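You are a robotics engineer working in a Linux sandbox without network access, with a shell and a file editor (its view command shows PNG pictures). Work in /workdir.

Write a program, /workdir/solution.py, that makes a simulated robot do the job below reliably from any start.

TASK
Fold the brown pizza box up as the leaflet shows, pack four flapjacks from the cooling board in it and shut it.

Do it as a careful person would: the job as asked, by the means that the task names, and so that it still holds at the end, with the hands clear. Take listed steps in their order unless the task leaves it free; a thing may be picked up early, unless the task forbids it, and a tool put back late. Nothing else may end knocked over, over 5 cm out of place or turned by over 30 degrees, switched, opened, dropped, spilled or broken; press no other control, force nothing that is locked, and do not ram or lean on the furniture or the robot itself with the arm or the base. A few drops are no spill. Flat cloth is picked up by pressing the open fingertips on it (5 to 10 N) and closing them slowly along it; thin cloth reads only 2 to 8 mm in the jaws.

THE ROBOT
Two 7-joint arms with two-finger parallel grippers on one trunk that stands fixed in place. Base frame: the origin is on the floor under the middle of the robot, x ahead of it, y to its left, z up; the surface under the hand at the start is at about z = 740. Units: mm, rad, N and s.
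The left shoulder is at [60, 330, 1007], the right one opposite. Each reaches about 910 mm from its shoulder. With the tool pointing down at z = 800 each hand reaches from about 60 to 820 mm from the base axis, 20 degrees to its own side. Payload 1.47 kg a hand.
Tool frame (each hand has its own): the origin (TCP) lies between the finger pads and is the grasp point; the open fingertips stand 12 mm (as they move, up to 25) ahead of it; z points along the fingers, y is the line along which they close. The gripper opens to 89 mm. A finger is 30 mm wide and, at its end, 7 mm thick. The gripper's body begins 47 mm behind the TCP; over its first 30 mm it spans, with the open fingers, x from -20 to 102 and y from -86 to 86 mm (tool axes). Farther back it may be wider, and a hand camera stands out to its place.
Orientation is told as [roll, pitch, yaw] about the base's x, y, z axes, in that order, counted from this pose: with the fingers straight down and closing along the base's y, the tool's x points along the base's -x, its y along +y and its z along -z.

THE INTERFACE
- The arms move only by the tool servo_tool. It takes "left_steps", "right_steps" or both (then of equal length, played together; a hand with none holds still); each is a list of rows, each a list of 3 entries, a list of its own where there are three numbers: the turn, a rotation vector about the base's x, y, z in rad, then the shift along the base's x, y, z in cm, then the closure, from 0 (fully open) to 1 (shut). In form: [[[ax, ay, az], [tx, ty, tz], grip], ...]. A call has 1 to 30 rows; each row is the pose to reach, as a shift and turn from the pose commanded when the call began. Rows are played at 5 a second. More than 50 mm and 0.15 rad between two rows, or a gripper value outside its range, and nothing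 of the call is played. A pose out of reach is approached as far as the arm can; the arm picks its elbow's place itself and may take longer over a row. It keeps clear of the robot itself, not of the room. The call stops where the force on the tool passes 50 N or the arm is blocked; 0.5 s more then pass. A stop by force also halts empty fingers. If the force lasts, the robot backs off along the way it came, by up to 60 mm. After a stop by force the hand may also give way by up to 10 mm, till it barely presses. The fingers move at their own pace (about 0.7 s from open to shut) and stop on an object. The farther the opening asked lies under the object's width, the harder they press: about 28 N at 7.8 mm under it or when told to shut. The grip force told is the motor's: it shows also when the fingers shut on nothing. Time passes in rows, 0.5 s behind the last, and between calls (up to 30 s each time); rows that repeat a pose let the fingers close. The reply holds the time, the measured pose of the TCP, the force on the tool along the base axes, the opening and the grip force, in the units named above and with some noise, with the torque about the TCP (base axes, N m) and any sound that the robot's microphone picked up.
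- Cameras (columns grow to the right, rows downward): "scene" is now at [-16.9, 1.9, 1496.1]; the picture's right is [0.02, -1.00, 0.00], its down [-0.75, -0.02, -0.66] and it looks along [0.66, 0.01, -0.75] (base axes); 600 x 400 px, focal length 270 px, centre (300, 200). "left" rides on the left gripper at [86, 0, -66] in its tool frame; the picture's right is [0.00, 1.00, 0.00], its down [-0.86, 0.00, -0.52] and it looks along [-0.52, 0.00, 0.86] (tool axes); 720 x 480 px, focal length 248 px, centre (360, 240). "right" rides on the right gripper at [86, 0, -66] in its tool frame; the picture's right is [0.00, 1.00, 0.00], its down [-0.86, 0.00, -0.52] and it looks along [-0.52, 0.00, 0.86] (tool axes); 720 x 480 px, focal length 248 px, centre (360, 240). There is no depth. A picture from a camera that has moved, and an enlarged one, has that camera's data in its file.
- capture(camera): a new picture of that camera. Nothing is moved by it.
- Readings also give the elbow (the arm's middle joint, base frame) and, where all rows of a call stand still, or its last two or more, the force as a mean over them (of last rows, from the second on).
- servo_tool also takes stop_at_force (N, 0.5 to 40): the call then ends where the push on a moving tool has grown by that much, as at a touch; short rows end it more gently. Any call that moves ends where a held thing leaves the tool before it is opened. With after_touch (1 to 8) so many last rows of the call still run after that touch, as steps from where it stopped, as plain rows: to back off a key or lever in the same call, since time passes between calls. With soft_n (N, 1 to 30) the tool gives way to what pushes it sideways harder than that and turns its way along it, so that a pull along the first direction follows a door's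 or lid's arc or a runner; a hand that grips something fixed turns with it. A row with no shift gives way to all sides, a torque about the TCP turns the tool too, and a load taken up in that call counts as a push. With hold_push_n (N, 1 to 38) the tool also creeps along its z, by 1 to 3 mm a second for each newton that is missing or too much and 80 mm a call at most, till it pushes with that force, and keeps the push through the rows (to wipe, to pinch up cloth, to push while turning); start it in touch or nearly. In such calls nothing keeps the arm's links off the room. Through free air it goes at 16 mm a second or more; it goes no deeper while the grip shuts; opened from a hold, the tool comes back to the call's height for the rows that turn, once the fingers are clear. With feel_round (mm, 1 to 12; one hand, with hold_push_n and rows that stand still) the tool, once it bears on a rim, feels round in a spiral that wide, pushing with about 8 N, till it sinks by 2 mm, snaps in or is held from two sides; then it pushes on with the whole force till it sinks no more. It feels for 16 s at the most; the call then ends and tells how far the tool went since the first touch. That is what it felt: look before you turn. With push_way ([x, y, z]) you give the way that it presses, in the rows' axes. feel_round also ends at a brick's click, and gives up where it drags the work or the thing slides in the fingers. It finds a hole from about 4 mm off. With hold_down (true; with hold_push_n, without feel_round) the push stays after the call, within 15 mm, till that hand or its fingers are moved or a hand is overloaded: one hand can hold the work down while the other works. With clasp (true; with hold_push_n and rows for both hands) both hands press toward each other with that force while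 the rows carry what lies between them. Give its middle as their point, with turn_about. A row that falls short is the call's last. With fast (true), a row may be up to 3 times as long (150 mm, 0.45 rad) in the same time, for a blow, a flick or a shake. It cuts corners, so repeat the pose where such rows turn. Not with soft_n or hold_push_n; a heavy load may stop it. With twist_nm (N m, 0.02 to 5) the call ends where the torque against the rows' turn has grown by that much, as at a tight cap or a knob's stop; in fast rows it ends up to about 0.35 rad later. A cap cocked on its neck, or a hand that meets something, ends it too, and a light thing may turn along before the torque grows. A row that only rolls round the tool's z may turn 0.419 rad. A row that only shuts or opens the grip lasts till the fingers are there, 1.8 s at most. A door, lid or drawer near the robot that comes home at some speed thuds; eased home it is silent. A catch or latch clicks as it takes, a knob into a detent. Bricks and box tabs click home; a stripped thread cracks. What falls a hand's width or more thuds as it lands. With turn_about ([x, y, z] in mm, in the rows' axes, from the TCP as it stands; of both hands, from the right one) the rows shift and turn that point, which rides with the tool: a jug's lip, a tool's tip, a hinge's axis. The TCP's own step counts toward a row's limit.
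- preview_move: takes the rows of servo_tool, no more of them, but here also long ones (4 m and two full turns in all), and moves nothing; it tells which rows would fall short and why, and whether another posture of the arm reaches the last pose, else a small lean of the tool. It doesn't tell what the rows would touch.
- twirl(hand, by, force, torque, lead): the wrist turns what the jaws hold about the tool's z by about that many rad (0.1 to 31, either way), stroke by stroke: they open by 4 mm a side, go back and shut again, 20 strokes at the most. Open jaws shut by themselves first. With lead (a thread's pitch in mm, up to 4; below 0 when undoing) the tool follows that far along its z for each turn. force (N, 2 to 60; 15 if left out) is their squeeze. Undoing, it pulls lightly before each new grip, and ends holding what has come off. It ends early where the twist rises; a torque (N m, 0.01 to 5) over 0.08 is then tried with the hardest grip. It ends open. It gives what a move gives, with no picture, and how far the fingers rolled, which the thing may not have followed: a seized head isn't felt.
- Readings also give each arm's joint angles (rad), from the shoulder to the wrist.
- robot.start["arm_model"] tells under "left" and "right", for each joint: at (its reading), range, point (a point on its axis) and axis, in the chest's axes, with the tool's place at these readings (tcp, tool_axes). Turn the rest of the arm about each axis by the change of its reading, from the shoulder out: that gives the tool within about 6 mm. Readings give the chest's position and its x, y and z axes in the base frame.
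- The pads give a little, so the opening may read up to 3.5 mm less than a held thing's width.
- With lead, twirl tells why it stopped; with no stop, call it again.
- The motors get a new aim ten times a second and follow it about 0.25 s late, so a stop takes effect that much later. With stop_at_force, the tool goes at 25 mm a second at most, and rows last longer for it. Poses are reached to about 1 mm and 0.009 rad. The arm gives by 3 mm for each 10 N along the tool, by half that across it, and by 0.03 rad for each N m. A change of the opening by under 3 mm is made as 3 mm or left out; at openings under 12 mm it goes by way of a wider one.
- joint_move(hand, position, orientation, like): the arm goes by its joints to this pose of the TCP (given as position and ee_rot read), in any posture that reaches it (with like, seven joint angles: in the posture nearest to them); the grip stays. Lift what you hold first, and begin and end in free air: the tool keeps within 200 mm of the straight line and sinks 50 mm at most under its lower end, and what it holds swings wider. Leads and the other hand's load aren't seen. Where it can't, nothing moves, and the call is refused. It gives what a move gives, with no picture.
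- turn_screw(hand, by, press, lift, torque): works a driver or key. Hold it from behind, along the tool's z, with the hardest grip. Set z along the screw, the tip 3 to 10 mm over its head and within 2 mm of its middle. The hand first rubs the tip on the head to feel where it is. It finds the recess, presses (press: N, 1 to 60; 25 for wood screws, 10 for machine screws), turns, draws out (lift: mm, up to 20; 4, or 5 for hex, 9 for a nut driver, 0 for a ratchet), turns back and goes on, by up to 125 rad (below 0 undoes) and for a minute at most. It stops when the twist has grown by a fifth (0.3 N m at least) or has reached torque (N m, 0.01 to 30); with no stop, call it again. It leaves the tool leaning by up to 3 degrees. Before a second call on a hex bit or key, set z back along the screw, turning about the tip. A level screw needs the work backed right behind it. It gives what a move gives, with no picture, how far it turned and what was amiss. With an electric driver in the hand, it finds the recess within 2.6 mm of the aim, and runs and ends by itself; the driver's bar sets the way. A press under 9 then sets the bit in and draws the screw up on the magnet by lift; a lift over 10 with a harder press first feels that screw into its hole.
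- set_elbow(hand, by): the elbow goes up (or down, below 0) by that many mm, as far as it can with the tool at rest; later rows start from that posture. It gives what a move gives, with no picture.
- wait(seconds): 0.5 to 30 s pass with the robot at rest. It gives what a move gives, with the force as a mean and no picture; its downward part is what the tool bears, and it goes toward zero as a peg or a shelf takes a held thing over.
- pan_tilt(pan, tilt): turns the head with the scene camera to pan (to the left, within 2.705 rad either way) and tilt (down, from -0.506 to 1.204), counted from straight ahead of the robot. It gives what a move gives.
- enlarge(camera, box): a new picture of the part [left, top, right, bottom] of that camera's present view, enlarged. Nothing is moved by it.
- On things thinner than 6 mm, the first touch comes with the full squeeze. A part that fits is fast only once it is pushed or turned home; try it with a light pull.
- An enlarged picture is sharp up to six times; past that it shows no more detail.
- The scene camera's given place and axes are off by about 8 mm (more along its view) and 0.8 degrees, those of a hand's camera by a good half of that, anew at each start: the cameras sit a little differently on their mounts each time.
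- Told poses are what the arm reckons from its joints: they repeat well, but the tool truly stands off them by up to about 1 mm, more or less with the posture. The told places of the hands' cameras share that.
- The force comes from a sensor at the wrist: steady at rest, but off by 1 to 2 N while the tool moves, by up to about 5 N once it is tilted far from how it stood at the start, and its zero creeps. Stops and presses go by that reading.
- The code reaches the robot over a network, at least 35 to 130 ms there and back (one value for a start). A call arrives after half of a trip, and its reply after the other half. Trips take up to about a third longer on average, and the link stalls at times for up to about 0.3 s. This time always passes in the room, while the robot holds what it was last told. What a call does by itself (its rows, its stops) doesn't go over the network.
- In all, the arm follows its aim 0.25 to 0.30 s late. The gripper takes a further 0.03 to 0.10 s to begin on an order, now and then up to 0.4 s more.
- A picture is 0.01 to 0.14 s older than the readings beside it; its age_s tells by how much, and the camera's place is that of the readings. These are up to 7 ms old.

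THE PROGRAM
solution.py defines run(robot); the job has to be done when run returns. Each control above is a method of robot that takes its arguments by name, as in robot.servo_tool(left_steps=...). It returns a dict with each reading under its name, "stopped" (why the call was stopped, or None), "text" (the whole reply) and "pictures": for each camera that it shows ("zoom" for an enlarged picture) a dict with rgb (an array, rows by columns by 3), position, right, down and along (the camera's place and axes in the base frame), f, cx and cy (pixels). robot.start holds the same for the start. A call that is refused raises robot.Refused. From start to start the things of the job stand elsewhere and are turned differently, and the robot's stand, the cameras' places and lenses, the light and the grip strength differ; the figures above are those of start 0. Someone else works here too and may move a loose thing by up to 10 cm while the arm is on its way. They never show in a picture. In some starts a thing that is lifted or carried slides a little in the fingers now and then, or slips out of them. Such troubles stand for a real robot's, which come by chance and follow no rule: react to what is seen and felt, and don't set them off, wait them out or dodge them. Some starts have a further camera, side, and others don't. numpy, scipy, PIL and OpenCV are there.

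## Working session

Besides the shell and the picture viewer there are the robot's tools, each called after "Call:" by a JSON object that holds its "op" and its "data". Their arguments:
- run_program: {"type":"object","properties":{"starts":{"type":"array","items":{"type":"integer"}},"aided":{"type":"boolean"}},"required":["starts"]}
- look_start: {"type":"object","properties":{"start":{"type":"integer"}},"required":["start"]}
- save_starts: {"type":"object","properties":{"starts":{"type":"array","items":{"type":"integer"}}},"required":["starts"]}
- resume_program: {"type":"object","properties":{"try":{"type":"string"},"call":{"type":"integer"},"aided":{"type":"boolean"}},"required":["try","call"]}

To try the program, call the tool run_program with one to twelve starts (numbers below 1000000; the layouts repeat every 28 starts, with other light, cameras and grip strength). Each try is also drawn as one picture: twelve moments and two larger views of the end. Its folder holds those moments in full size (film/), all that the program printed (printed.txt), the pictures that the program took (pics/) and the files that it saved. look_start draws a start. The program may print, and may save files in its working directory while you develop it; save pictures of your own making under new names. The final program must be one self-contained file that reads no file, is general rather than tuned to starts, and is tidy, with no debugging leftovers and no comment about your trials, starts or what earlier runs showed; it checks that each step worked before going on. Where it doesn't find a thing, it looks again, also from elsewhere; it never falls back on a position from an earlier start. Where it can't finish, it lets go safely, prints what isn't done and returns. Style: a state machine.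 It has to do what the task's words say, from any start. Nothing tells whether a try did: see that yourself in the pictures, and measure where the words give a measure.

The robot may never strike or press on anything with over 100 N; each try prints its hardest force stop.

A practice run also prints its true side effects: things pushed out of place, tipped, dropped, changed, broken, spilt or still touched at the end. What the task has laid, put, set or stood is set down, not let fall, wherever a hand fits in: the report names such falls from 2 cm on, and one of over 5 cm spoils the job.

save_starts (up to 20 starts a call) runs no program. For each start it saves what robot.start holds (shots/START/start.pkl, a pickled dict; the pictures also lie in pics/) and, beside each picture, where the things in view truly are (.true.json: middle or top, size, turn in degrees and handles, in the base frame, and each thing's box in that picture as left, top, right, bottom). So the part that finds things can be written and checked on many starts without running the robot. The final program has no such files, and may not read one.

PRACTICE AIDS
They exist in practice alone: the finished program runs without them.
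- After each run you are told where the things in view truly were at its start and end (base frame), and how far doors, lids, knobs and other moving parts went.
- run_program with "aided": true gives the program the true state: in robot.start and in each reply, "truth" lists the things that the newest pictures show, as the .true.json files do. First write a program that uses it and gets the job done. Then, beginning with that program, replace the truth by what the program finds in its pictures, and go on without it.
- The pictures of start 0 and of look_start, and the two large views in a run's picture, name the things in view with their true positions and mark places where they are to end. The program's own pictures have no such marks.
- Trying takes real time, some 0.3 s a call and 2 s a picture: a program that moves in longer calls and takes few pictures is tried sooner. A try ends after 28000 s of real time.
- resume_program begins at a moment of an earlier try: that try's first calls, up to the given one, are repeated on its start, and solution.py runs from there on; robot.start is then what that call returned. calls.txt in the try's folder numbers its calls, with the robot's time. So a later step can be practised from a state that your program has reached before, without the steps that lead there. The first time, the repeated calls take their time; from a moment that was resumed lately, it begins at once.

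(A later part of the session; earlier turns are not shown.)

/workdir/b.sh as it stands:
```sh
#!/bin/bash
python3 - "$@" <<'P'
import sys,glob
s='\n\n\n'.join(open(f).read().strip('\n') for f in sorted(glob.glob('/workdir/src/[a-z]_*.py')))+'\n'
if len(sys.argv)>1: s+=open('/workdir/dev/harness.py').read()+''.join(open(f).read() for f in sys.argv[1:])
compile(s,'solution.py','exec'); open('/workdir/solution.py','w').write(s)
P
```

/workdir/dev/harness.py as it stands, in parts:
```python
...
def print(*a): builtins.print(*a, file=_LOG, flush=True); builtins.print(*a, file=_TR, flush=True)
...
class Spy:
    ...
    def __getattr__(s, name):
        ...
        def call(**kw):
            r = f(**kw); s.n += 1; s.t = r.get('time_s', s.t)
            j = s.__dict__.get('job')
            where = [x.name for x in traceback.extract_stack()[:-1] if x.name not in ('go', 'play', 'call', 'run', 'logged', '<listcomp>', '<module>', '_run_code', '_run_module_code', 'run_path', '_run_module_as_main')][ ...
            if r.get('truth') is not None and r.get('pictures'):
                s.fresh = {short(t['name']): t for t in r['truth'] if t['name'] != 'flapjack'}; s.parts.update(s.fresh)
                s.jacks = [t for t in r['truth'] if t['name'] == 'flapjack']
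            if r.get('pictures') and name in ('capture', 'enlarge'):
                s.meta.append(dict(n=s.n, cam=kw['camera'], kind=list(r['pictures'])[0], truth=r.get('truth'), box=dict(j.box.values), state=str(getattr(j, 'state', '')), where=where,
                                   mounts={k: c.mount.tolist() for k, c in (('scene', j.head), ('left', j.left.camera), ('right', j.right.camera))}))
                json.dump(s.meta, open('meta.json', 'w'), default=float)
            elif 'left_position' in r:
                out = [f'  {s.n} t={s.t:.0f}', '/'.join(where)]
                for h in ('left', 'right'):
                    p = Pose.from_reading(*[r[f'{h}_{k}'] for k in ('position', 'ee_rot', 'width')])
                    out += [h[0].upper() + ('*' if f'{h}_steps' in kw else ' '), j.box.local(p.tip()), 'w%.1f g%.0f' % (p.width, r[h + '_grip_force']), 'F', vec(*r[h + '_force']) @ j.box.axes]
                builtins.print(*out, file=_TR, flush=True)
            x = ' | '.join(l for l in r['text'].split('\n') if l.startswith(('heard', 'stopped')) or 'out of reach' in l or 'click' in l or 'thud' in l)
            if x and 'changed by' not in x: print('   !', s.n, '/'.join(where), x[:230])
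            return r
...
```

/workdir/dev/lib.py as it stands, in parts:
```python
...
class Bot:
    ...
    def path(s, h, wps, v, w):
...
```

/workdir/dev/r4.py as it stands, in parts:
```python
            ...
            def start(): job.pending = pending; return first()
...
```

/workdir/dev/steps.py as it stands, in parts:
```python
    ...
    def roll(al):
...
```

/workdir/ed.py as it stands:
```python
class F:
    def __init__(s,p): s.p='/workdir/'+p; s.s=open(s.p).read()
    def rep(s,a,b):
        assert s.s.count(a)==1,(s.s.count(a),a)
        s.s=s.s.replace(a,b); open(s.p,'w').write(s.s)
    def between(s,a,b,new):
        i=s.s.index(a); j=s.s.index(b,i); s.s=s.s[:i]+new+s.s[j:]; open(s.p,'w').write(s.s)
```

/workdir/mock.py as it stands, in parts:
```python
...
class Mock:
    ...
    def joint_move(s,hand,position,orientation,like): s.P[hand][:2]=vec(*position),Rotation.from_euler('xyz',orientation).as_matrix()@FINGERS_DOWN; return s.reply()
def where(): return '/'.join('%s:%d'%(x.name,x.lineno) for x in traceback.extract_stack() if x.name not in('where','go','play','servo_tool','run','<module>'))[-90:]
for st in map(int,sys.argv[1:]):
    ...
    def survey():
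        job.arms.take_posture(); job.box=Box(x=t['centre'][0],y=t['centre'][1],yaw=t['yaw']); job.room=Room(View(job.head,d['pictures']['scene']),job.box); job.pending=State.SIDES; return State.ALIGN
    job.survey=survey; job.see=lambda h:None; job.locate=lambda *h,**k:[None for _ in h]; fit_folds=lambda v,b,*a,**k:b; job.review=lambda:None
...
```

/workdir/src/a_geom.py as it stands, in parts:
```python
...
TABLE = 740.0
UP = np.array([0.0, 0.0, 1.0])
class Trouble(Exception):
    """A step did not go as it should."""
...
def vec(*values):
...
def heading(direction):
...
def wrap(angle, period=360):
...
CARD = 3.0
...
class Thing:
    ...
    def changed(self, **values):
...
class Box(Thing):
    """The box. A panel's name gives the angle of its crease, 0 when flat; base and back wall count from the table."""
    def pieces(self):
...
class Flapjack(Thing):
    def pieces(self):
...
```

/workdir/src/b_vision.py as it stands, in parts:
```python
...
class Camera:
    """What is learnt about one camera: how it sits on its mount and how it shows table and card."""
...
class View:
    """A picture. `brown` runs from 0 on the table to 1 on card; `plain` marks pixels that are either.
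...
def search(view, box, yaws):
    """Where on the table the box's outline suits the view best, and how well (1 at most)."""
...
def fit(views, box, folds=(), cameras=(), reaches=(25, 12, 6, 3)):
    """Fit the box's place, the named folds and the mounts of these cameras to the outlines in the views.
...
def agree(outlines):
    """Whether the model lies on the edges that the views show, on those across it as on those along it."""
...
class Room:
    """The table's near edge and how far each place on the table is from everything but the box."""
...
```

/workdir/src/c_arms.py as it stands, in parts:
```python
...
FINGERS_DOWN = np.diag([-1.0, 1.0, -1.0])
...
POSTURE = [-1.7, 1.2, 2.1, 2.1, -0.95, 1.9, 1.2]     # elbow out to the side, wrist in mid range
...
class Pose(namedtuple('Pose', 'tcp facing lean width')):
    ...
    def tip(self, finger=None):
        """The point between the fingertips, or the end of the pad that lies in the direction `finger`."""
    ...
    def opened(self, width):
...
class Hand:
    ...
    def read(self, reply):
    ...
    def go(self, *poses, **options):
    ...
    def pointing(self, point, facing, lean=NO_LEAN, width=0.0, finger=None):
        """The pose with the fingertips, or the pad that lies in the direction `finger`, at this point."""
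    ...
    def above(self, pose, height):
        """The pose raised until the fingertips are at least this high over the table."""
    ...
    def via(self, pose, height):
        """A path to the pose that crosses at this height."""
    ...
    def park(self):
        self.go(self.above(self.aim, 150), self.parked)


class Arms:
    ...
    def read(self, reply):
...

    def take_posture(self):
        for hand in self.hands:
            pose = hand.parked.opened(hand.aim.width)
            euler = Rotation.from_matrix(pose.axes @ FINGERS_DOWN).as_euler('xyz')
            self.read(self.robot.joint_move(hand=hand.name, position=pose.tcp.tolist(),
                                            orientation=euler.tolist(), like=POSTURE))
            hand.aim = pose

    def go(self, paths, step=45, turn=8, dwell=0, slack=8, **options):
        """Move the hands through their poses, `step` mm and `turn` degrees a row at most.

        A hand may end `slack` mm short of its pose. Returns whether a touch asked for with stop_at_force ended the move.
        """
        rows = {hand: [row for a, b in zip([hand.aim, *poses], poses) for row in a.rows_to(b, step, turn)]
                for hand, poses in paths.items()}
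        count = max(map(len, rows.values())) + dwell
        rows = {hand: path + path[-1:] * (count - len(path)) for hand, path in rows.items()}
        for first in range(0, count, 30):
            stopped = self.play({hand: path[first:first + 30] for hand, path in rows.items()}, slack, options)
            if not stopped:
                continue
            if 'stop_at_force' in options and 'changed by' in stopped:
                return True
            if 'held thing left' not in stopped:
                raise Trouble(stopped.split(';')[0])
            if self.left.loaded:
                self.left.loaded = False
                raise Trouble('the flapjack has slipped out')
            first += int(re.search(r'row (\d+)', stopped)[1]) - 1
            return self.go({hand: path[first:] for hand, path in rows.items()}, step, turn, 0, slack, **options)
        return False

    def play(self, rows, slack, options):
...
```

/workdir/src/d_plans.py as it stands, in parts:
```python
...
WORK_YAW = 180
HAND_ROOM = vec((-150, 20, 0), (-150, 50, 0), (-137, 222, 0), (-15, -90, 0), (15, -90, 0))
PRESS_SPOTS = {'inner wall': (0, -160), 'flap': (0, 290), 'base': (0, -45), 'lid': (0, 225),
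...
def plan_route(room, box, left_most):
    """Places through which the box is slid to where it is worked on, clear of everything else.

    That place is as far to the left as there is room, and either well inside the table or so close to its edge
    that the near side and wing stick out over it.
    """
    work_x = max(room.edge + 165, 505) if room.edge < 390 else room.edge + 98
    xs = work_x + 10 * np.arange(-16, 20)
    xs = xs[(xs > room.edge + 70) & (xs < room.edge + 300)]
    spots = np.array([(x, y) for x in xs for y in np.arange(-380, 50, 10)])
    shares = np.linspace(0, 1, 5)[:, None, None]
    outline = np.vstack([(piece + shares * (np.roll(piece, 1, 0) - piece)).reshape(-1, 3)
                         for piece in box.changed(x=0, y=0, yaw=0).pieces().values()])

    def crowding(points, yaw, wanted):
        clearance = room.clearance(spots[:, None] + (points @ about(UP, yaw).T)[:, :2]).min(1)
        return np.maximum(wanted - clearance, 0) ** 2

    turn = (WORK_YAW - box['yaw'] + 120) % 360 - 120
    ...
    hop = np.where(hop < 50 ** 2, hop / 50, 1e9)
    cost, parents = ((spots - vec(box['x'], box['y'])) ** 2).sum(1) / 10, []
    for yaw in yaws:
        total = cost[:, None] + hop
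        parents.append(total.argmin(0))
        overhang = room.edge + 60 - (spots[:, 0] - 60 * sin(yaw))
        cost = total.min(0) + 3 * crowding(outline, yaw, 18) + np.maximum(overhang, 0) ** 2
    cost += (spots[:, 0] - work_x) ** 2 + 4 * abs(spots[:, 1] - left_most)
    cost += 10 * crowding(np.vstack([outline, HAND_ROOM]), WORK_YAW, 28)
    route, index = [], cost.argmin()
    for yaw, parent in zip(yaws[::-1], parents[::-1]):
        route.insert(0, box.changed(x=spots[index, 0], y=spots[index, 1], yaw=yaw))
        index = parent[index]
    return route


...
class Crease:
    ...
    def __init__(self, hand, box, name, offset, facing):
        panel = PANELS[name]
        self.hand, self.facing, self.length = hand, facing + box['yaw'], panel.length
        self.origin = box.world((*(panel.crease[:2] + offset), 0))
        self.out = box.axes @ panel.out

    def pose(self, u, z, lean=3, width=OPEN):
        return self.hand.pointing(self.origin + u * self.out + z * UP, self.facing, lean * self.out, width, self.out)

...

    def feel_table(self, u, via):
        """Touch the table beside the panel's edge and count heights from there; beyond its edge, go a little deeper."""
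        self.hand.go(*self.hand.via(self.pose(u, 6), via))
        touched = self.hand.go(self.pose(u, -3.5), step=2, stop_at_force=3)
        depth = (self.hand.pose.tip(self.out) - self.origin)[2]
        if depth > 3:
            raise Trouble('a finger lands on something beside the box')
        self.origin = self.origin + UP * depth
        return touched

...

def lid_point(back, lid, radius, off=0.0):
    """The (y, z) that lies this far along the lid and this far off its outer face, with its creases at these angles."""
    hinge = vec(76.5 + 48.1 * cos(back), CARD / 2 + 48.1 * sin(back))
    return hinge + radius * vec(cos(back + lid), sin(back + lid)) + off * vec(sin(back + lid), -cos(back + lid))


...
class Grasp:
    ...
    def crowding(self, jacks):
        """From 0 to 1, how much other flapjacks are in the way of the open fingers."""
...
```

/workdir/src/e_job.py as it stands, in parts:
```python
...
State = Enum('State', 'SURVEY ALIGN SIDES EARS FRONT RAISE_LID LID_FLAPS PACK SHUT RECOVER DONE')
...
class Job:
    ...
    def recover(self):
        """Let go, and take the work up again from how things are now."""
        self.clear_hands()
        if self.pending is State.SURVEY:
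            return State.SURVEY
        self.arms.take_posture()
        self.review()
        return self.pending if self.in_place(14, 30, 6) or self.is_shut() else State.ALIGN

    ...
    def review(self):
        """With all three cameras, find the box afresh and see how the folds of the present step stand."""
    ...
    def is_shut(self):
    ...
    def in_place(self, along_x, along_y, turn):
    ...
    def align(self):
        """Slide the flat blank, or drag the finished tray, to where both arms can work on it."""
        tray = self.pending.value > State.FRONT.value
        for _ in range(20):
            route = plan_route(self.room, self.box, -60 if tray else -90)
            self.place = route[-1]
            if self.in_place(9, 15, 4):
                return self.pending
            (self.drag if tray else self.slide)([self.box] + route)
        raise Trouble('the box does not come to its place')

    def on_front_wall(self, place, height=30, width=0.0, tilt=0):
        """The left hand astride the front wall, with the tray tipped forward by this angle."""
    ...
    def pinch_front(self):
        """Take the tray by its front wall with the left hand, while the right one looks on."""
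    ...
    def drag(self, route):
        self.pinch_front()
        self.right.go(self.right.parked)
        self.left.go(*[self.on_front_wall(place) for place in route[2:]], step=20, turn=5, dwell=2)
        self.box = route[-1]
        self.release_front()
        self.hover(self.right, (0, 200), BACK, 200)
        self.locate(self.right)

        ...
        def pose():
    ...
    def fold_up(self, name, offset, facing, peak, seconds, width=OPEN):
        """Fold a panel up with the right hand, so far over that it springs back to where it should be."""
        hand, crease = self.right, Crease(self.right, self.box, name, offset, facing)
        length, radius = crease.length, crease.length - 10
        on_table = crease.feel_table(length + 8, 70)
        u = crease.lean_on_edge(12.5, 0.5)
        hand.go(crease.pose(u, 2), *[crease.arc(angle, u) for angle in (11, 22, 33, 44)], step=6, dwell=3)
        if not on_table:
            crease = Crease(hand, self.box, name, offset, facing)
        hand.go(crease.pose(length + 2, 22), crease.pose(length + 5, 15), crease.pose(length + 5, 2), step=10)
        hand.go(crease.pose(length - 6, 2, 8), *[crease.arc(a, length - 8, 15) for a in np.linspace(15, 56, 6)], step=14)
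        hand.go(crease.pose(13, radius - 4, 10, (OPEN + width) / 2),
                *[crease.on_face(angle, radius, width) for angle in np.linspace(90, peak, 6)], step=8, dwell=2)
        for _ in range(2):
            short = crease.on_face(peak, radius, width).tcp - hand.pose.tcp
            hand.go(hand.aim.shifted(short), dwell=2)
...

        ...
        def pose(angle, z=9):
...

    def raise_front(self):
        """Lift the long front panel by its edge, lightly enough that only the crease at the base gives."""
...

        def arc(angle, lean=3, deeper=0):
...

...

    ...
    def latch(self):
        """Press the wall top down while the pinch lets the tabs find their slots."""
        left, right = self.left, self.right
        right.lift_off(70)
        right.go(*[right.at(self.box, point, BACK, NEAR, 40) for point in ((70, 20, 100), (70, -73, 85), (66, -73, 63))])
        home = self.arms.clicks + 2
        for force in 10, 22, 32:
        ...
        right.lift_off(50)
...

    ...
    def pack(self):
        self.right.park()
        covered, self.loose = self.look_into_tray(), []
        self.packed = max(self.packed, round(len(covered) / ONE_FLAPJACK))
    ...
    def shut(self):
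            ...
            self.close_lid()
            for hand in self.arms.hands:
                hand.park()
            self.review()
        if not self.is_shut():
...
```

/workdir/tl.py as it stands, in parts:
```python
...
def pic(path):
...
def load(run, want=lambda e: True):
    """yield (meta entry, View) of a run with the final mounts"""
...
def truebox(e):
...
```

View /tmp/m.png

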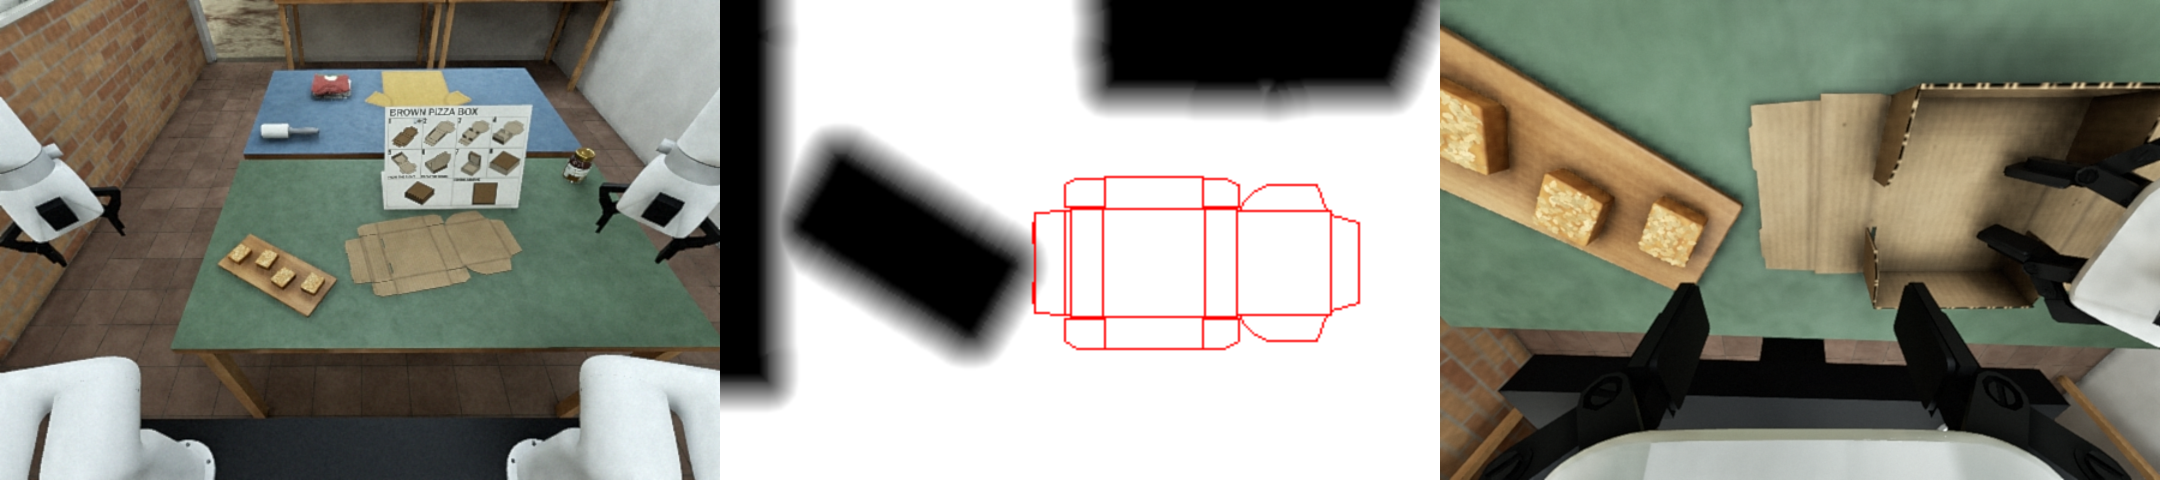

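```bash
cd /workdir; cat > t18.py <<'E'
import re,glob,sys,numpy as np
rows=[]
for f in sorted(sum([glob.glob(f'runs/{p}_*/trace.txt') for p in sys.argv[1:]],[])):
    L=open(f).read().split('\n'); cur=[]
    for l in L:
        if 'fold_up' in l and 'R*' in l:
            m=re.search(r'R\* \[(.*?)\] w(\S+) g\S+ F \[(.*?)\]',l); cur.append((np.array(m[1].split(),float),np.array(m[3].split(),float)))
        m=re.match(r'#\d+ check (\w+ (?:side|wing)|flap) (\d+)/(\S+)',l)
        if m and cur:
            ax=1 if m[1]=='flap' else 0
            rows.append((m[1],f.split('/')[1].replace('_start','/'),float(m[3]),'touch z%.1f'%cur[1][0][2],'lean %.1f z%.1f F%.1f'%(abs(cur[2][0][ax]),cur[2][0][2],abs(cur[2][1][ax])),'arc1 %.1f z%.1f F%.1f %.1f'%(abs(cur[3][0][ax]),cur[3][0][2],abs(cur[3][1][ax]),cur[3][1][2]),'down %.1f z%.1f'%(abs(cur[4][0][ax]),cur[4][0][2]),'arc2 F%.1f %.1f'%(abs(cur[5][1][ax]),cur[5][1][2]))); cur=[]
for name in ('near side','far side','near wing'):
    R=[r for r in rows if r[0]==name]; print(name,len(R),sum(r[2]<60 for r in R))
    for r in sorted(R,key=lambda r:r[2]>60)[:22 if name=='near side' else 6]: print('  ',*r[1:])
E
python3 t18.py 070 071
```

```text
near side 29 5
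   070/26 6.1 touch z2.2 lean 81.4 z1.6 F11.3 arc1 63.6 z28.5 F0.4 0.3 down 90.3 z4.5 arc2 F0.4 0.3
   070/3 12.8 touch z0.5 lean 82.6 z0.0 F11.5 arc1 71.1 z24.7 F12.5 2.5 down 91.1 z2.4 arc2 F0.4 -0.4
   071/10 3.7 touch z2.2 lean 81.8 z2.0 F11.0 arc1 63.2 z28.0 F0.1 -0.1 down 89.9 z3.9 arc2 F0.3 0.0
   071/16 11.3 touch z1.3 lean 82.4 z1.0 F10.5 arc1 71.8 z24.1 F15.0 3.2 down 90.7 z2.8 arc2 F0.4 -0.2
   071/4 12.3 touch z2.2 lean 81.7 z2.1 F10.8 arc1 69.8 z26.4 F11.9 2.0 down 90.5 z4.0 arc2 F0.1 0.3
   070/1 85.6 touch z-0.2 lean 82.7 z-0.1 F11.2 arc1 72.0 z24.0 F12.2 2.3 down 91.2 z5.0 arc2 F6.3 0.6
   070/12 86.1 touch z2.4 lean 83.1 z1.6 F11.6 arc1 72.7 z25.4 F15.5 5.0 down 90.6 z3.5 arc2 F5.7 1.5
   070/17 87.0 touch z0.3 lean 82.3 z0.1 F11.5 arc1 72.1 z24.1 F12.2 2.7 down 90.2 z1.7 arc2 F7.3 2.0
   070/18 88.7 touch z0.3 lean 82.6 z0.1 F12.9 arc1 72.8 z24.5 F14.3 4.1 down 91.2 z1.7 arc2 F6.6 0.6
   070/19 88.6 touch z-0.1 lean 83.1 z0.0 F11.5 arc1 73.4 z23.7 F14.8 4.2 down 91.0 z1.7 arc2 F7.8 1.7
   070/22 85.4 touch z2.3 lean 81.7 z1.9 F11.3 arc1 70.7 z27.2 F12.6 3.2 down 89.7 z4.5 arc2 F5.3 0.3
   070/24 88.3 touch z0.4 lean 82.4 z0.2 F12.2 arc1 72.8 z24.0 F15.0 3.7 down 91.4 z2.3 arc2 F11.9 5.8
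   070/26 86.9 touch z2.4 lean 81.0 z2.5 F10.8 arc1 68.8 z28.1 F10.7 4.7 down 90.7 z4.4 arc2 F3.1 -1.7
   070/3 89.6 touch z0.2 lean 83.1 z1.2 F10.2 arc1 68.0 z25.5 F7.3 2.3 down 91.4 z5.2 arc2 F2.4 -2.8
   070/5 85.6 touch z-0.6 lean 83.2 z-1.1 F12.6 arc1 72.2 z24.4 F13.2 3.3 down 91.4 z4.8 arc2 F4.9 -0.5
   070/6 86.5 touch z2.5 lean 82.0 z1.7 F12.2 arc1 72.0 z27.1 F14.9 4.6 down 89.8 z4.3 arc2 F4.4 -0.4
   070/7 86.5 touch z2.1 lean 81.6 z1.9 F11.9 arc1 71.2 z27.2 F15.5 4.7 down 90.8 z3.8 arc2 F6.1 0.4
   071/10 87.3 touch z2.5 lean 82.5 z2.3 F12.0 arc1 71.3 z28.3 F13.7 5.6 down 90.1 z4.7 arc2 F4.3 -0.2
   071/11 86.9 touch z2.5 lean 82.3 z2.2 F11.9 arc1 72.2 z28.0 F14.0 3.9 down 90.0 z4.5 arc2 F5.7 0.1
   071/13 87.1 touch z0.3 lean 82.5 z0.4 F11.0 arc1 71.9 z23.0 F13.9 2.6 down 91.1 z2.0 arc2 F5.8 0.2
   071/14 86.8 touch z2.0 lean 81.9 z1.8 F12.0 arc1 72.1 z27.1 F14.0 4.1 down 90.6 z3.5 arc2 F5.6 0.2
   071/15 86.0 touch z2.3 lean 83.4 z1.8 F11.4 arc1 72.5 z25.6 F15.0 4.0 down 90.7 z3.5 arc2 F6.6 1.0
far side 24 0
   070/1 86.9 touch z2.1 lean 81.9 z6.5 F13.7 arc1 70.4 z32.3 F9.1 2.6 down 89.5 z3.4 arc2 F2.7 -2.4
   070/12 86.8 touch z2.1 lean 81.9 z6.0 F11.5 arc1 70.6 z31.6 F10.8 3.7 down 89.8 z4.1 arc2 F2.7 -2.8
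   070/17 86.5 touch z2.4 lean 82.0 z6.7 F12.8 arc1 70.5 z32.2 F9.5 2.7 down 89.9 z3.4 arc2 F3.8 -1.4
   070/18 86.8 touch z2.2 lean 81.8 z6.6 F12.7 arc1 70.4 z32.3 F9.1 1.8 down 90.1 z3.7 arc2 F2.9 -2.4
   070/19 86.7 touch z1.8 lean 82.0 z5.0 F12.0 arc1 71.4 z30.6 F10.7 3.1 down 90.7 z3.0 arc2 F4.5 -0.8
   070/22 86.9 touch z2.1 lean 81.7 z5.8 F13.7 arc1 70.2 z32.5 F9.6 2.6 down 90.0 z3.7 arc2 F3.3 -2.5
near wing 22 0
   070/1 95.8 touch z-0.2 lean 71.5 z-0.7 F13.9 arc1 64.6 z17.3 F18.9 4.0 down 78.9 z3.7 arc2 F8.7 1.2
   070/12 96.1 touch z2.9 lean 71.2 z1.5 F15.5 arc1 64.5 z22.2 F16.8 5.7 down 77.3 z4.5 arc2 F7.2 2.2
   070/17 98.0 touch z-0.1 lean 70.7 z-1.3 F13.0 arc1 69.8 z5.3 F2.4 -1.5 down 61.3 z20.3 arc2 F0.1 0.3
   070/18 98.9 touch z0.7 lean 71.5 z0.1 F16.5 arc1 65.4 z19.9 F16.2 3.7 down 77.6 z1.8 arc2 F8.3 2.3
   070/19 95.9 touch z-0.3 lean 71.4 z-1.5 F15.7 arc1 71.3 z5.3 F2.7 -1.9 down 63.9 z20.3 arc2 F0.3 0.3
   070/22 96.6 touch z2.1 lean 70.5 z1.8 F12.8 arc1 63.7 z21.7 F15.2 3.9 down 77.6 z4.2 arc2 F7.7 2.7
```

```bash
cd /workdir; for s in 11 4 9 10 13 15; do echo $s; grep "raise_front" runs/071_start$s/trace.txt | sed -E 's/ R  \[.*//; s/staged\///; s/fold_front\///; s/raise_front//; s/ t=[0-9]+//; s/ w8.* g[0-9]//' | awk 'NR%7>=2 && NR%7<=5 || NR%7==0' | tr -s ' ' | tr '\n' ';' | cut -c1-700; echo; done
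```

```text
11
 156 /feel_table L* [ 0.5 -141. 2.5] F [-0.4 -0.4 0.2]; 157 /lean_on_edge L* [ -0.7 -129.5 4.6] F [-0.5 -0.7 1. ]; 158 L* [ -1.7 -125.8 4.4] F [-0.8 -1.7 3.1]; 159 L* [ -0.7 -67.1 110.2] F [ 1.3 -1.1 0.2];#161 front wall 0/0.0; 188 /feel_table L* [ 0.1 -141. 3. ] F [-0.1 -0.2 0. ]; 189 /lean_on_edge L* [ -0.6 -131.7 3.6] F [ 0.1 -4.9 0.1]; 190 L* [ -0.6 -131.6 2.8] F [ 0.2 -5.7 1.4]; 191 L* [ -0.3 -68.3 114.9] F [ 0.4 -2.5 -0.6];#193 front wall 31/30.3;

4
 194 /feel_table L* [ 0.3 -141.5 4.4] F [-0.5 0.2 0.2]; 195 /lean_on_edge L* [ -0.3 -129.1 6.5] F [-0.4 -0.2 0. ]; 196 L* [ -0.4 -124.5 4.6] F [-0.1 0.2 0.1]; 197 L* [ -0.3 -66.1 112.7] F [-0.4 -0.1 -0.1];#199 front wall 1/0.0; 226 /feel_table L* [ 0.4 -140.8 1.9] F [0. 0.8 0.2]; 227 /lean_on_edge L* [ -0.2 -131.5 2.7] F [ 1.5 -3.3 -0.4]; 228 L* [ -0.5 -131. 1.9] F [ 0.1 -3.1 0.1]; 229 L* [ -0.1 -69.2 112.7] F [-1. -1.3 -0.5];#231 front wall 31/29.5;

9
 140 /feel_table L* [ 0.6 -141.6 2.9] F [-0.4 -0.3 0.3]; 141 /lean_on_edge L* [ -0.4 -131.5 3.4] F [-0.1 -4.8 -0.3]; 142 L* [ -0.8 -131.2 2.5] F [ 0.2 -5. 0. ]; 143 L* [ -0.1 -68. 114.2] F [-1.5 -1.6 -1. ];#145 front wall 31/30.4;

10
 205 /feel_table L* [ -0.5 -140.7 2.7] F [-0.1 0.3 0.4]; 206 /lean_on_edge L* [ -0.2 -132.6 3.2] F [ 1.1 -5.6 0.5]; 207 L* [ -0.1 -132.5 2.7] F [ 0.7 -3.5 1.6]; 208 L* [ 0.4 -69. 115.4] F [-0.7 -1.2 0.5];#210 front wall 31/30.3;

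13
 159 /feel_table L* [ 0.4 -140.8 1.7] F [0.5 0.1 0.1]; 160 /lean_on_edge L* [ 0. -132.8 1.7] F [ 1.9 -4.8 -0.2]; 161 L* [ -0.5 -132.6 1.3] F [ 0.7 -4. 0.1]; 162 L* [ 0.2 -68.5 113.1] F [ 0.8 -1.4 -0.9];#164 front wall 32/31.5;

15
 140 /feel_table L* [ -0.5 -141.5 1.3] F [-0.1 -0.1 -0.2]; 141 /lean_on_edge L* [ -0.7 -132.6 1.3] F [ 0.7 -5.8 -0.4]; 142 L* [ -0.5 -132.4 0.8] F [ 1.6 -4.2 -0.4]; 143 L* [ -0.4 -68.3 113.9] F [ 0.2 -1.6 -0.6];#145 front wall 31/30.5;
```

```bash
cd /workdir; cat > /tmp/e.py <<'E'
exec(open('/workdir/ed.py').read())
f=F('src/d_plans.py')
f.rep("HAND_ROOM = vec((-150, 20, 0), (-150, 50, 0), (-137, 222, 0), (-15, -90, 0), (15, -90, 0))","FINGER_ROOM = [(-150, 20, 0), (-150, 50, 0), (-137, 222, 0)]")
f.between("    shares = np.linspace(0, 1, 5)","    def crowding(points",'''    shares = np.linspace(0, 1, 13)[:, None, None]
    outline = np.vstack([(piece + shares * (np.roll(piece, 1, 0) - piece)).reshape(-1, 3)
                         for piece in box.changed(x=0, y=0, yaw=0).pieces().values()])
    outline = np.unique(np.round(outline / 4) * vec(4, 4, 0), axis=0)
    fingers = FINGER_ROOM + [(x, outline[:, 1].min() - 12, 0) for x in (-15, 0, 15)]

''')
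f.rep("np.vstack([outline, HAND_ROOM])","np.vstack([outline, fingers])")
f.rep('''        self.out = box.axes @ panel.out

''','''        self.out = box.axes @ panel.out
        self.depth, self.on_table, self.resting = 0.0, True, hand.force

''')
f.rep("self.hand.pointing(self.origin + u * self.out + z * UP, self.facing, lean * self.out, width, self.out)",'''self.hand.pointing(self.origin + u * self.out + (z + self.depth) * UP,
                                  self.facing, lean * self.out, width, self.out)''')
f.between("    def feel_table(self","def lid_point",'''    def push(self):
        return (self.hand.force - self.resting) @ self.out

    def feel_table(self):
        """Touch the table beside the panel's edge and count heights from there; beyond its edge, go a little deeper."""
        self.depth = 0.0
        self.hand.go(*self.hand.via(self.pose(self.length + 8, 6), 70))
        self.on_table = self.hand.go(self.pose(self.length + 8, -3.5), step=2, stop_at_force=3)
        self.depth, self.resting = self.hand.pose.tip(self.out)[2] - TABLE, self.hand.force
        if self.depth > 3:
            raise Trouble('a finger lands on something beside the box')

    def lean_on_edge(self, force, dig):
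        """Slide the pad against the panel's edge; returns the u at which it pushes with this force."""
        for more in range(3):
            self.feel_table()
            u, z = self.length - 0.8 * force - more, -dig - more
            self.hand.go(self.pose(self.length + 4, z), self.pose(u, z), self.pose(u, 2.2 - more), step=4, dwell=1)
            if self.push() > 0.3 * force:
                return u - np.clip((force - self.push()) / 1.1, -3, 4)
        raise Trouble("the finger does not catch the panel's edge")

    def prise(self):
        """Lift the panel's edge by friction, so far that it stays clear of the table afterwards."""
        for _ in range(3):
            u = self.lean_on_edge(12.5, 0.5)
            self.hand.go(self.pose(u, 2), *[self.arc(angle, u) for angle in (11, 22, 33, 44)], step=6, dwell=1)
            pad = self.hand.pose.tip(self.out) - self.origin
            lag = 40 - heading((pad @ self.out, pad[2] - CARD / 2))
            self.hand.go(self.arc(44 + np.clip(lag, 0, 12), u), step=6, dwell=2)
            if self.push() > 2:
                self.depth *= self.on_table
                return
        raise Trouble("the panel's edge slips off the finger")


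''')
f=F('src/e_job.py')
f.between("        on_table = crease.feel_table(length + 8, 70)","        hand.go(crease.pose(length + 2, 22)","        crease.prise()\n")
f.rep("        crease.feel_table(length + 8, 70)\n","")
f.rep("        return self.pending if self.in_place(14, 30, 6) or self.is_shut() else State.ALIGN","        return self.pending if self.is_shut() else State.ALIGN")
f.rep('''        for _ in range(20):
            route = plan_route''','''        for strokes in range(20):
            route = plan_route''')
f.rep("            if self.in_place(9, 15, 4):","            if self.in_place(9, 15, 4) or self.folded and not strokes and self.in_place(14, 22, 6):")
f.rep("        self.right.go(self.right.parked)\n        self.left.go(*[self.on_front_wall(place)","        self.right.park()\n        self.left.go(*[self.on_front_wall(place)")
f.rep("        self.arms.take_posture()\n        self.review()","        self.review()")
f.rep("        self.arms.take_posture()\n        self.arms.read(self.robot.pan_tilt","        for hand in self.arms.hands:\n            hand.take_posture()\n        self.arms.read(self.robot.pan_tilt")
f.rep('''        left, right = self.left, self.right
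        self.pinch_front()
        for which''','''        left, right = self.left, self.right
        right.park()
        self.pinch_front()
        for which''')
f=F('src/c_arms.py')
f.between("    def take_posture(self):","    def go(self, paths","")
f.rep('''        self.go(self.above(self.aim, 150), self.parked)
''','''        self.go(self.above(self.aim, 150), self.parked, slack=60)
        self.take_posture()

    def take_posture(self):
        """Go by the joints to the parked pose, in the posture that leaves them most play."""
        self.aim = self.parked.opened(self.aim.width)
        euler = Rotation.from_matrix(self.aim.axes @ FINGERS_DOWN).as_euler('xyz')
        self.arms.read(self.arms.robot.joint_move(hand=self.name, position=self.aim.tcp.tolist(),
                                                  orientation=euler.tolist(), like=POSTURE))
''')
f=F('dev/harness.py')
f.rep("                builtins.print(*out, file=_TR, flush=True)","""                    if f'{h}_steps' in kw:
                        J = s.start.get('arm_model', {}).get(h); J = J and (J['joints'] if isinstance(J, dict) else J)
                        if J: out += ['lim%d:%.2f' % (k + 1, min(a - q['range'][0], q['range'][1] - a)) for k, (q, a) in enumerate(zip(J, r[h + '_joint angles'])) if min(a - q['range'][0], q['range'][1] - a) < 0.12]
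                builtins.print(*out, file=_TR, flush=True)""")
E
python3 /tmp/e.py; python3 - <<'E'
import pickle,json
d=pickle.load(open('/workdir/shots/0/start.pkl','rb')); print([k for k in d if 'joint' in k]); m=d['arm_model']['right']; print(type(m), list(m) if isinstance(m,dict) else len(m)); print([q['range'] for q in m['joints']])
m=json.load(open('/workdir/runs/071_start10/meta.json'))
for e in m[:12]: print(e['n'],e['cam'],[(t['centre'],t['yaw']) for t in e['truth'] if t['name']=='brown pizza box'])
E
sed -i 's/job.arms.take_posture();/[h.take_posture() for h in job.arms.hands];/' mock.py; sed -i "s/^def where()/Crease.push=lambda s:12\ndef where()/" mock.py; time python3 mock.py 14 7 | grep -v "close\|z 7"
```

```text
['left_joint angles', 'right_joint angles']
<class 'dict'> ['at', 'range', 'point', 'axis', 'slides', 'tcp', 'tool_axes']
  put [-30  32] 42.0 0 -33
  put [30 32] 42.0 0 -25
  put [-30 -28] 42.0 0 -29
  put [ 30 -28] 42.0 0 -35
The box is folded, packed and shut.
14 t=603 505 -60
  put [-30  32] 42.0 0 -31
  put [30 32] 42.0 0 -25
  put [-30 -28] 42.0 0 -29
  put [ 30 -28] 42.0 0 -21
The box is folded, packed and shut.
7 t=607 505 -140Traceback (most recent call last):
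  File "<stdin>", line 2, in <module>
KeyError: 'joints'

real	0m4.906s
user	0m4.731s
sys	0m0.202s
```

```bash
cd /workdir; cat > /tmp/e.py <<'E'
exec(open('/workdir/ed.py').read())
f=F('dev/harness.py')
f.between("                        J = s.start.get(","                builtins.print(*out, file=_TR","""                        J = s.start.get('arm_model', {}).get(h, {}).get('range')
                        if J is not None: out += ['lim%s%d:%.2f' % (h[0], k + 1, min(a - q[0], q[1] - a)) for k, (q, a) in enumerate(zip(J, r[h + '_joint angles'])) if min(a - q[0], q[1] - a) < 0.12]
""")
E
python3 /tmp/e.py; python3 - <<'E'
import pickle,json
d=pickle.load(open('/workdir/shots/0/start.pkl','rb')); print(d['arm_model']['right']['range'])
m=json.load(open('/workdir/runs/071_start10/meta.json'))
for e in m[:12]: print(e['n'],e['cam'],[(t['centre'],t['yaw']) for t in e['truth'] if t['name']=='brown pizza box'])
E
cat > /tmp/pl.py <<'E'
exec(open('/workdir/tl.py').read())
for run in sorted(glob.glob('/workdir/runs/07[01]_*'))+glob.glob('/workdir/runs/068_start[028]'):
    run=os.path.basename(run)
    for e,v in load(run,lambda e:e['kind']=='scene' and e['n']<8):
        b=truebox(e); room=Room(v,b); t=time.time(); p=plan_route(room,b,-90)[-1]
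        print(run[9:],'(%.0f %.0f)'%(p['x'],p['y']),end='; ')
print(time.time()-t)
E
python3 /tmp/pl.py
```

```text
[[-3.05433, 3.05433], [-2.02458, 2.05949], [-3.05433, 3.05433], [-0.05236, 3.15905], [-3.05433, 3.05433], [-1.65806, 3.10669], [-3.05433, 3.05433]]
5 scene [([537.0, -81.0, 741.0], 156.0)]
6 scene [([537.0, -81.0, 741.0], 156.0)]
8 right [([537.0, -81.0, 741.0], 156.0)]
10 right [([537.0, -81.0, 741.0], 156.0)]
12 right [([537.0, -81.0, 741.0], 156.0)]
14 right [([537.0, -81.0, 741.0], 156.0)]
17 left [([537.0, -81.0, 741.0], 156.0)]
19 left [([537.0, -81.0, 741.0], 156.0)]
21 left [([537.0, -81.0, 741.0], 156.0)]
23 left [([537.0, -81.0, 741.0], 156.0)]
32 scene [([537.0, -81.0, 741.0], 156.0)]
33 scene [([537.0, -81.0, 741.0], 156.0)]
1 (558 -200); 12 (505 -110); 17 (558 -90); 18 (558 -90); 19 (510 -90); 22 (526 -160); 24 (508 -90); 26 (505 -170); 3 (510 -90); 5 (562 -160); 6 (530 -150); 7 (505 -230); 10 (526 -90); 11 (505 -140); 13 (510 -100); 14 (505 -160); 15 (505 -170); 16 (558 -90); 20 (510 -180); 21 (510 -90); 23 (526 -90); 25 (526 -90); 4 (526 -140); 9 (510 -90); 2 (526 -90); 0 (526 -90); 8 (505 -90); 0.363508939743042
```

```bash
cd /workdir; cat > t19.py <<'E'
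# replay the first survey of runs
exec(open('tl.py').read())
from multiprocessing import Pool
def one(run):
    m=json.load(open(f'runs/{run}/meta.json'))
    files=sorted([f for f in glob.glob(f'runs/{run}/pics/*.png') if not os.path.basename(f).startswith('000_')],key=lambda f:int(os.path.basename(f).split('_')[0]))[-len(m):]
    cams=dict(scene=Camera(.8,8),left=Camera(.5,4),right=Camera(.5,4))
    ov=View(cams['scene'],pic(files[0])); box,_=fit([ov],search(ov,Box(),range(0,360,4))[0]); room=Room(ov,box)
    views=[ov]+[View(cams[e['cam']],pic(f),room.edge) for e,f in list(zip(m,files))[1:10]]
    t=truebox(m[0]); e0=(box['x']-t['x'],box['y']-t['y'],wrap(box['yaw']-t['yaw']))
    box,O=fit(views,box,cameras=list(cams.values()),reaches=(40,25,12,6,3))
    return run,np.round(e0,1),np.round((box['x']-t['x'],box['y']-t['y'],wrap(box['yaw']-t['yaw'])),1),' '.join('%d/%d,%d/%d%s'%(o.matched[0],o.seen[0],o.matched[1],o.seen[1],'' if agree([o]) else '!') for o in O)
for r in Pool(2).map(one,sys.argv[1:]): print(*r)
E
python3 t19.py 071_start10 071_start9 071_start13 070_start17 070_start12
```

```text
071_start10 [18.8  3.5 -0. ] [0.6 1.  0.2] 25/30,52/63 93/103,190/219 78/79,93/94 47/48,131/131 72/72,137/141 46/46,113/114 70/71,119/119 36/40,45/128! 68/69,141/142 73/73,118/119
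071_start9 [-8.2 -8.7 -1.3] [ 0.9 -1.3  0.1] 19/20,42/43 91/91,216/216 90/90,133/133 55/57,114/114 91/92,172/173 68/68,110/110 82/82,135/135 54/54,117/119 86/87,162/163 70/70,120/120
071_start13 [ 5.1 -6.6  0.1] [-0.3  0.1  0.5] 13/27,30/38 52/85,132/158 30/30,121/124 55/55,109/109 22/22,129/129 19/20,111/112 44/45,124/125 25/26,95/112 39/39,138/138 23/25,127/131
070_start17 [ 0.3 -7.4  0.1] [-0.6 -0.5 -0.4] 19/20,48/48 93/93,216/216 81/81,118/118 53/53,118/118 100/100,124/124 55/55,104/105 91/91,117/117 43/43,118/118 101/101,181/181 62/63,110/120
070_start12 [-12.8 -14.3  -0.7] [0.8 0.3 0.2] 17/32,39/48 50/87,125/152 31/31,125/127 42/52,87/87 16/20,129/130 16/17,103/107 42/43,132/133 43/45,107/110 21/26,138/141 17/22,116/117
```

```bash
cd /workdir; rm -rf src_bak5; cp -r src src_bak5; ./b.sh dev/r4.py
```

```text
(no output)
```

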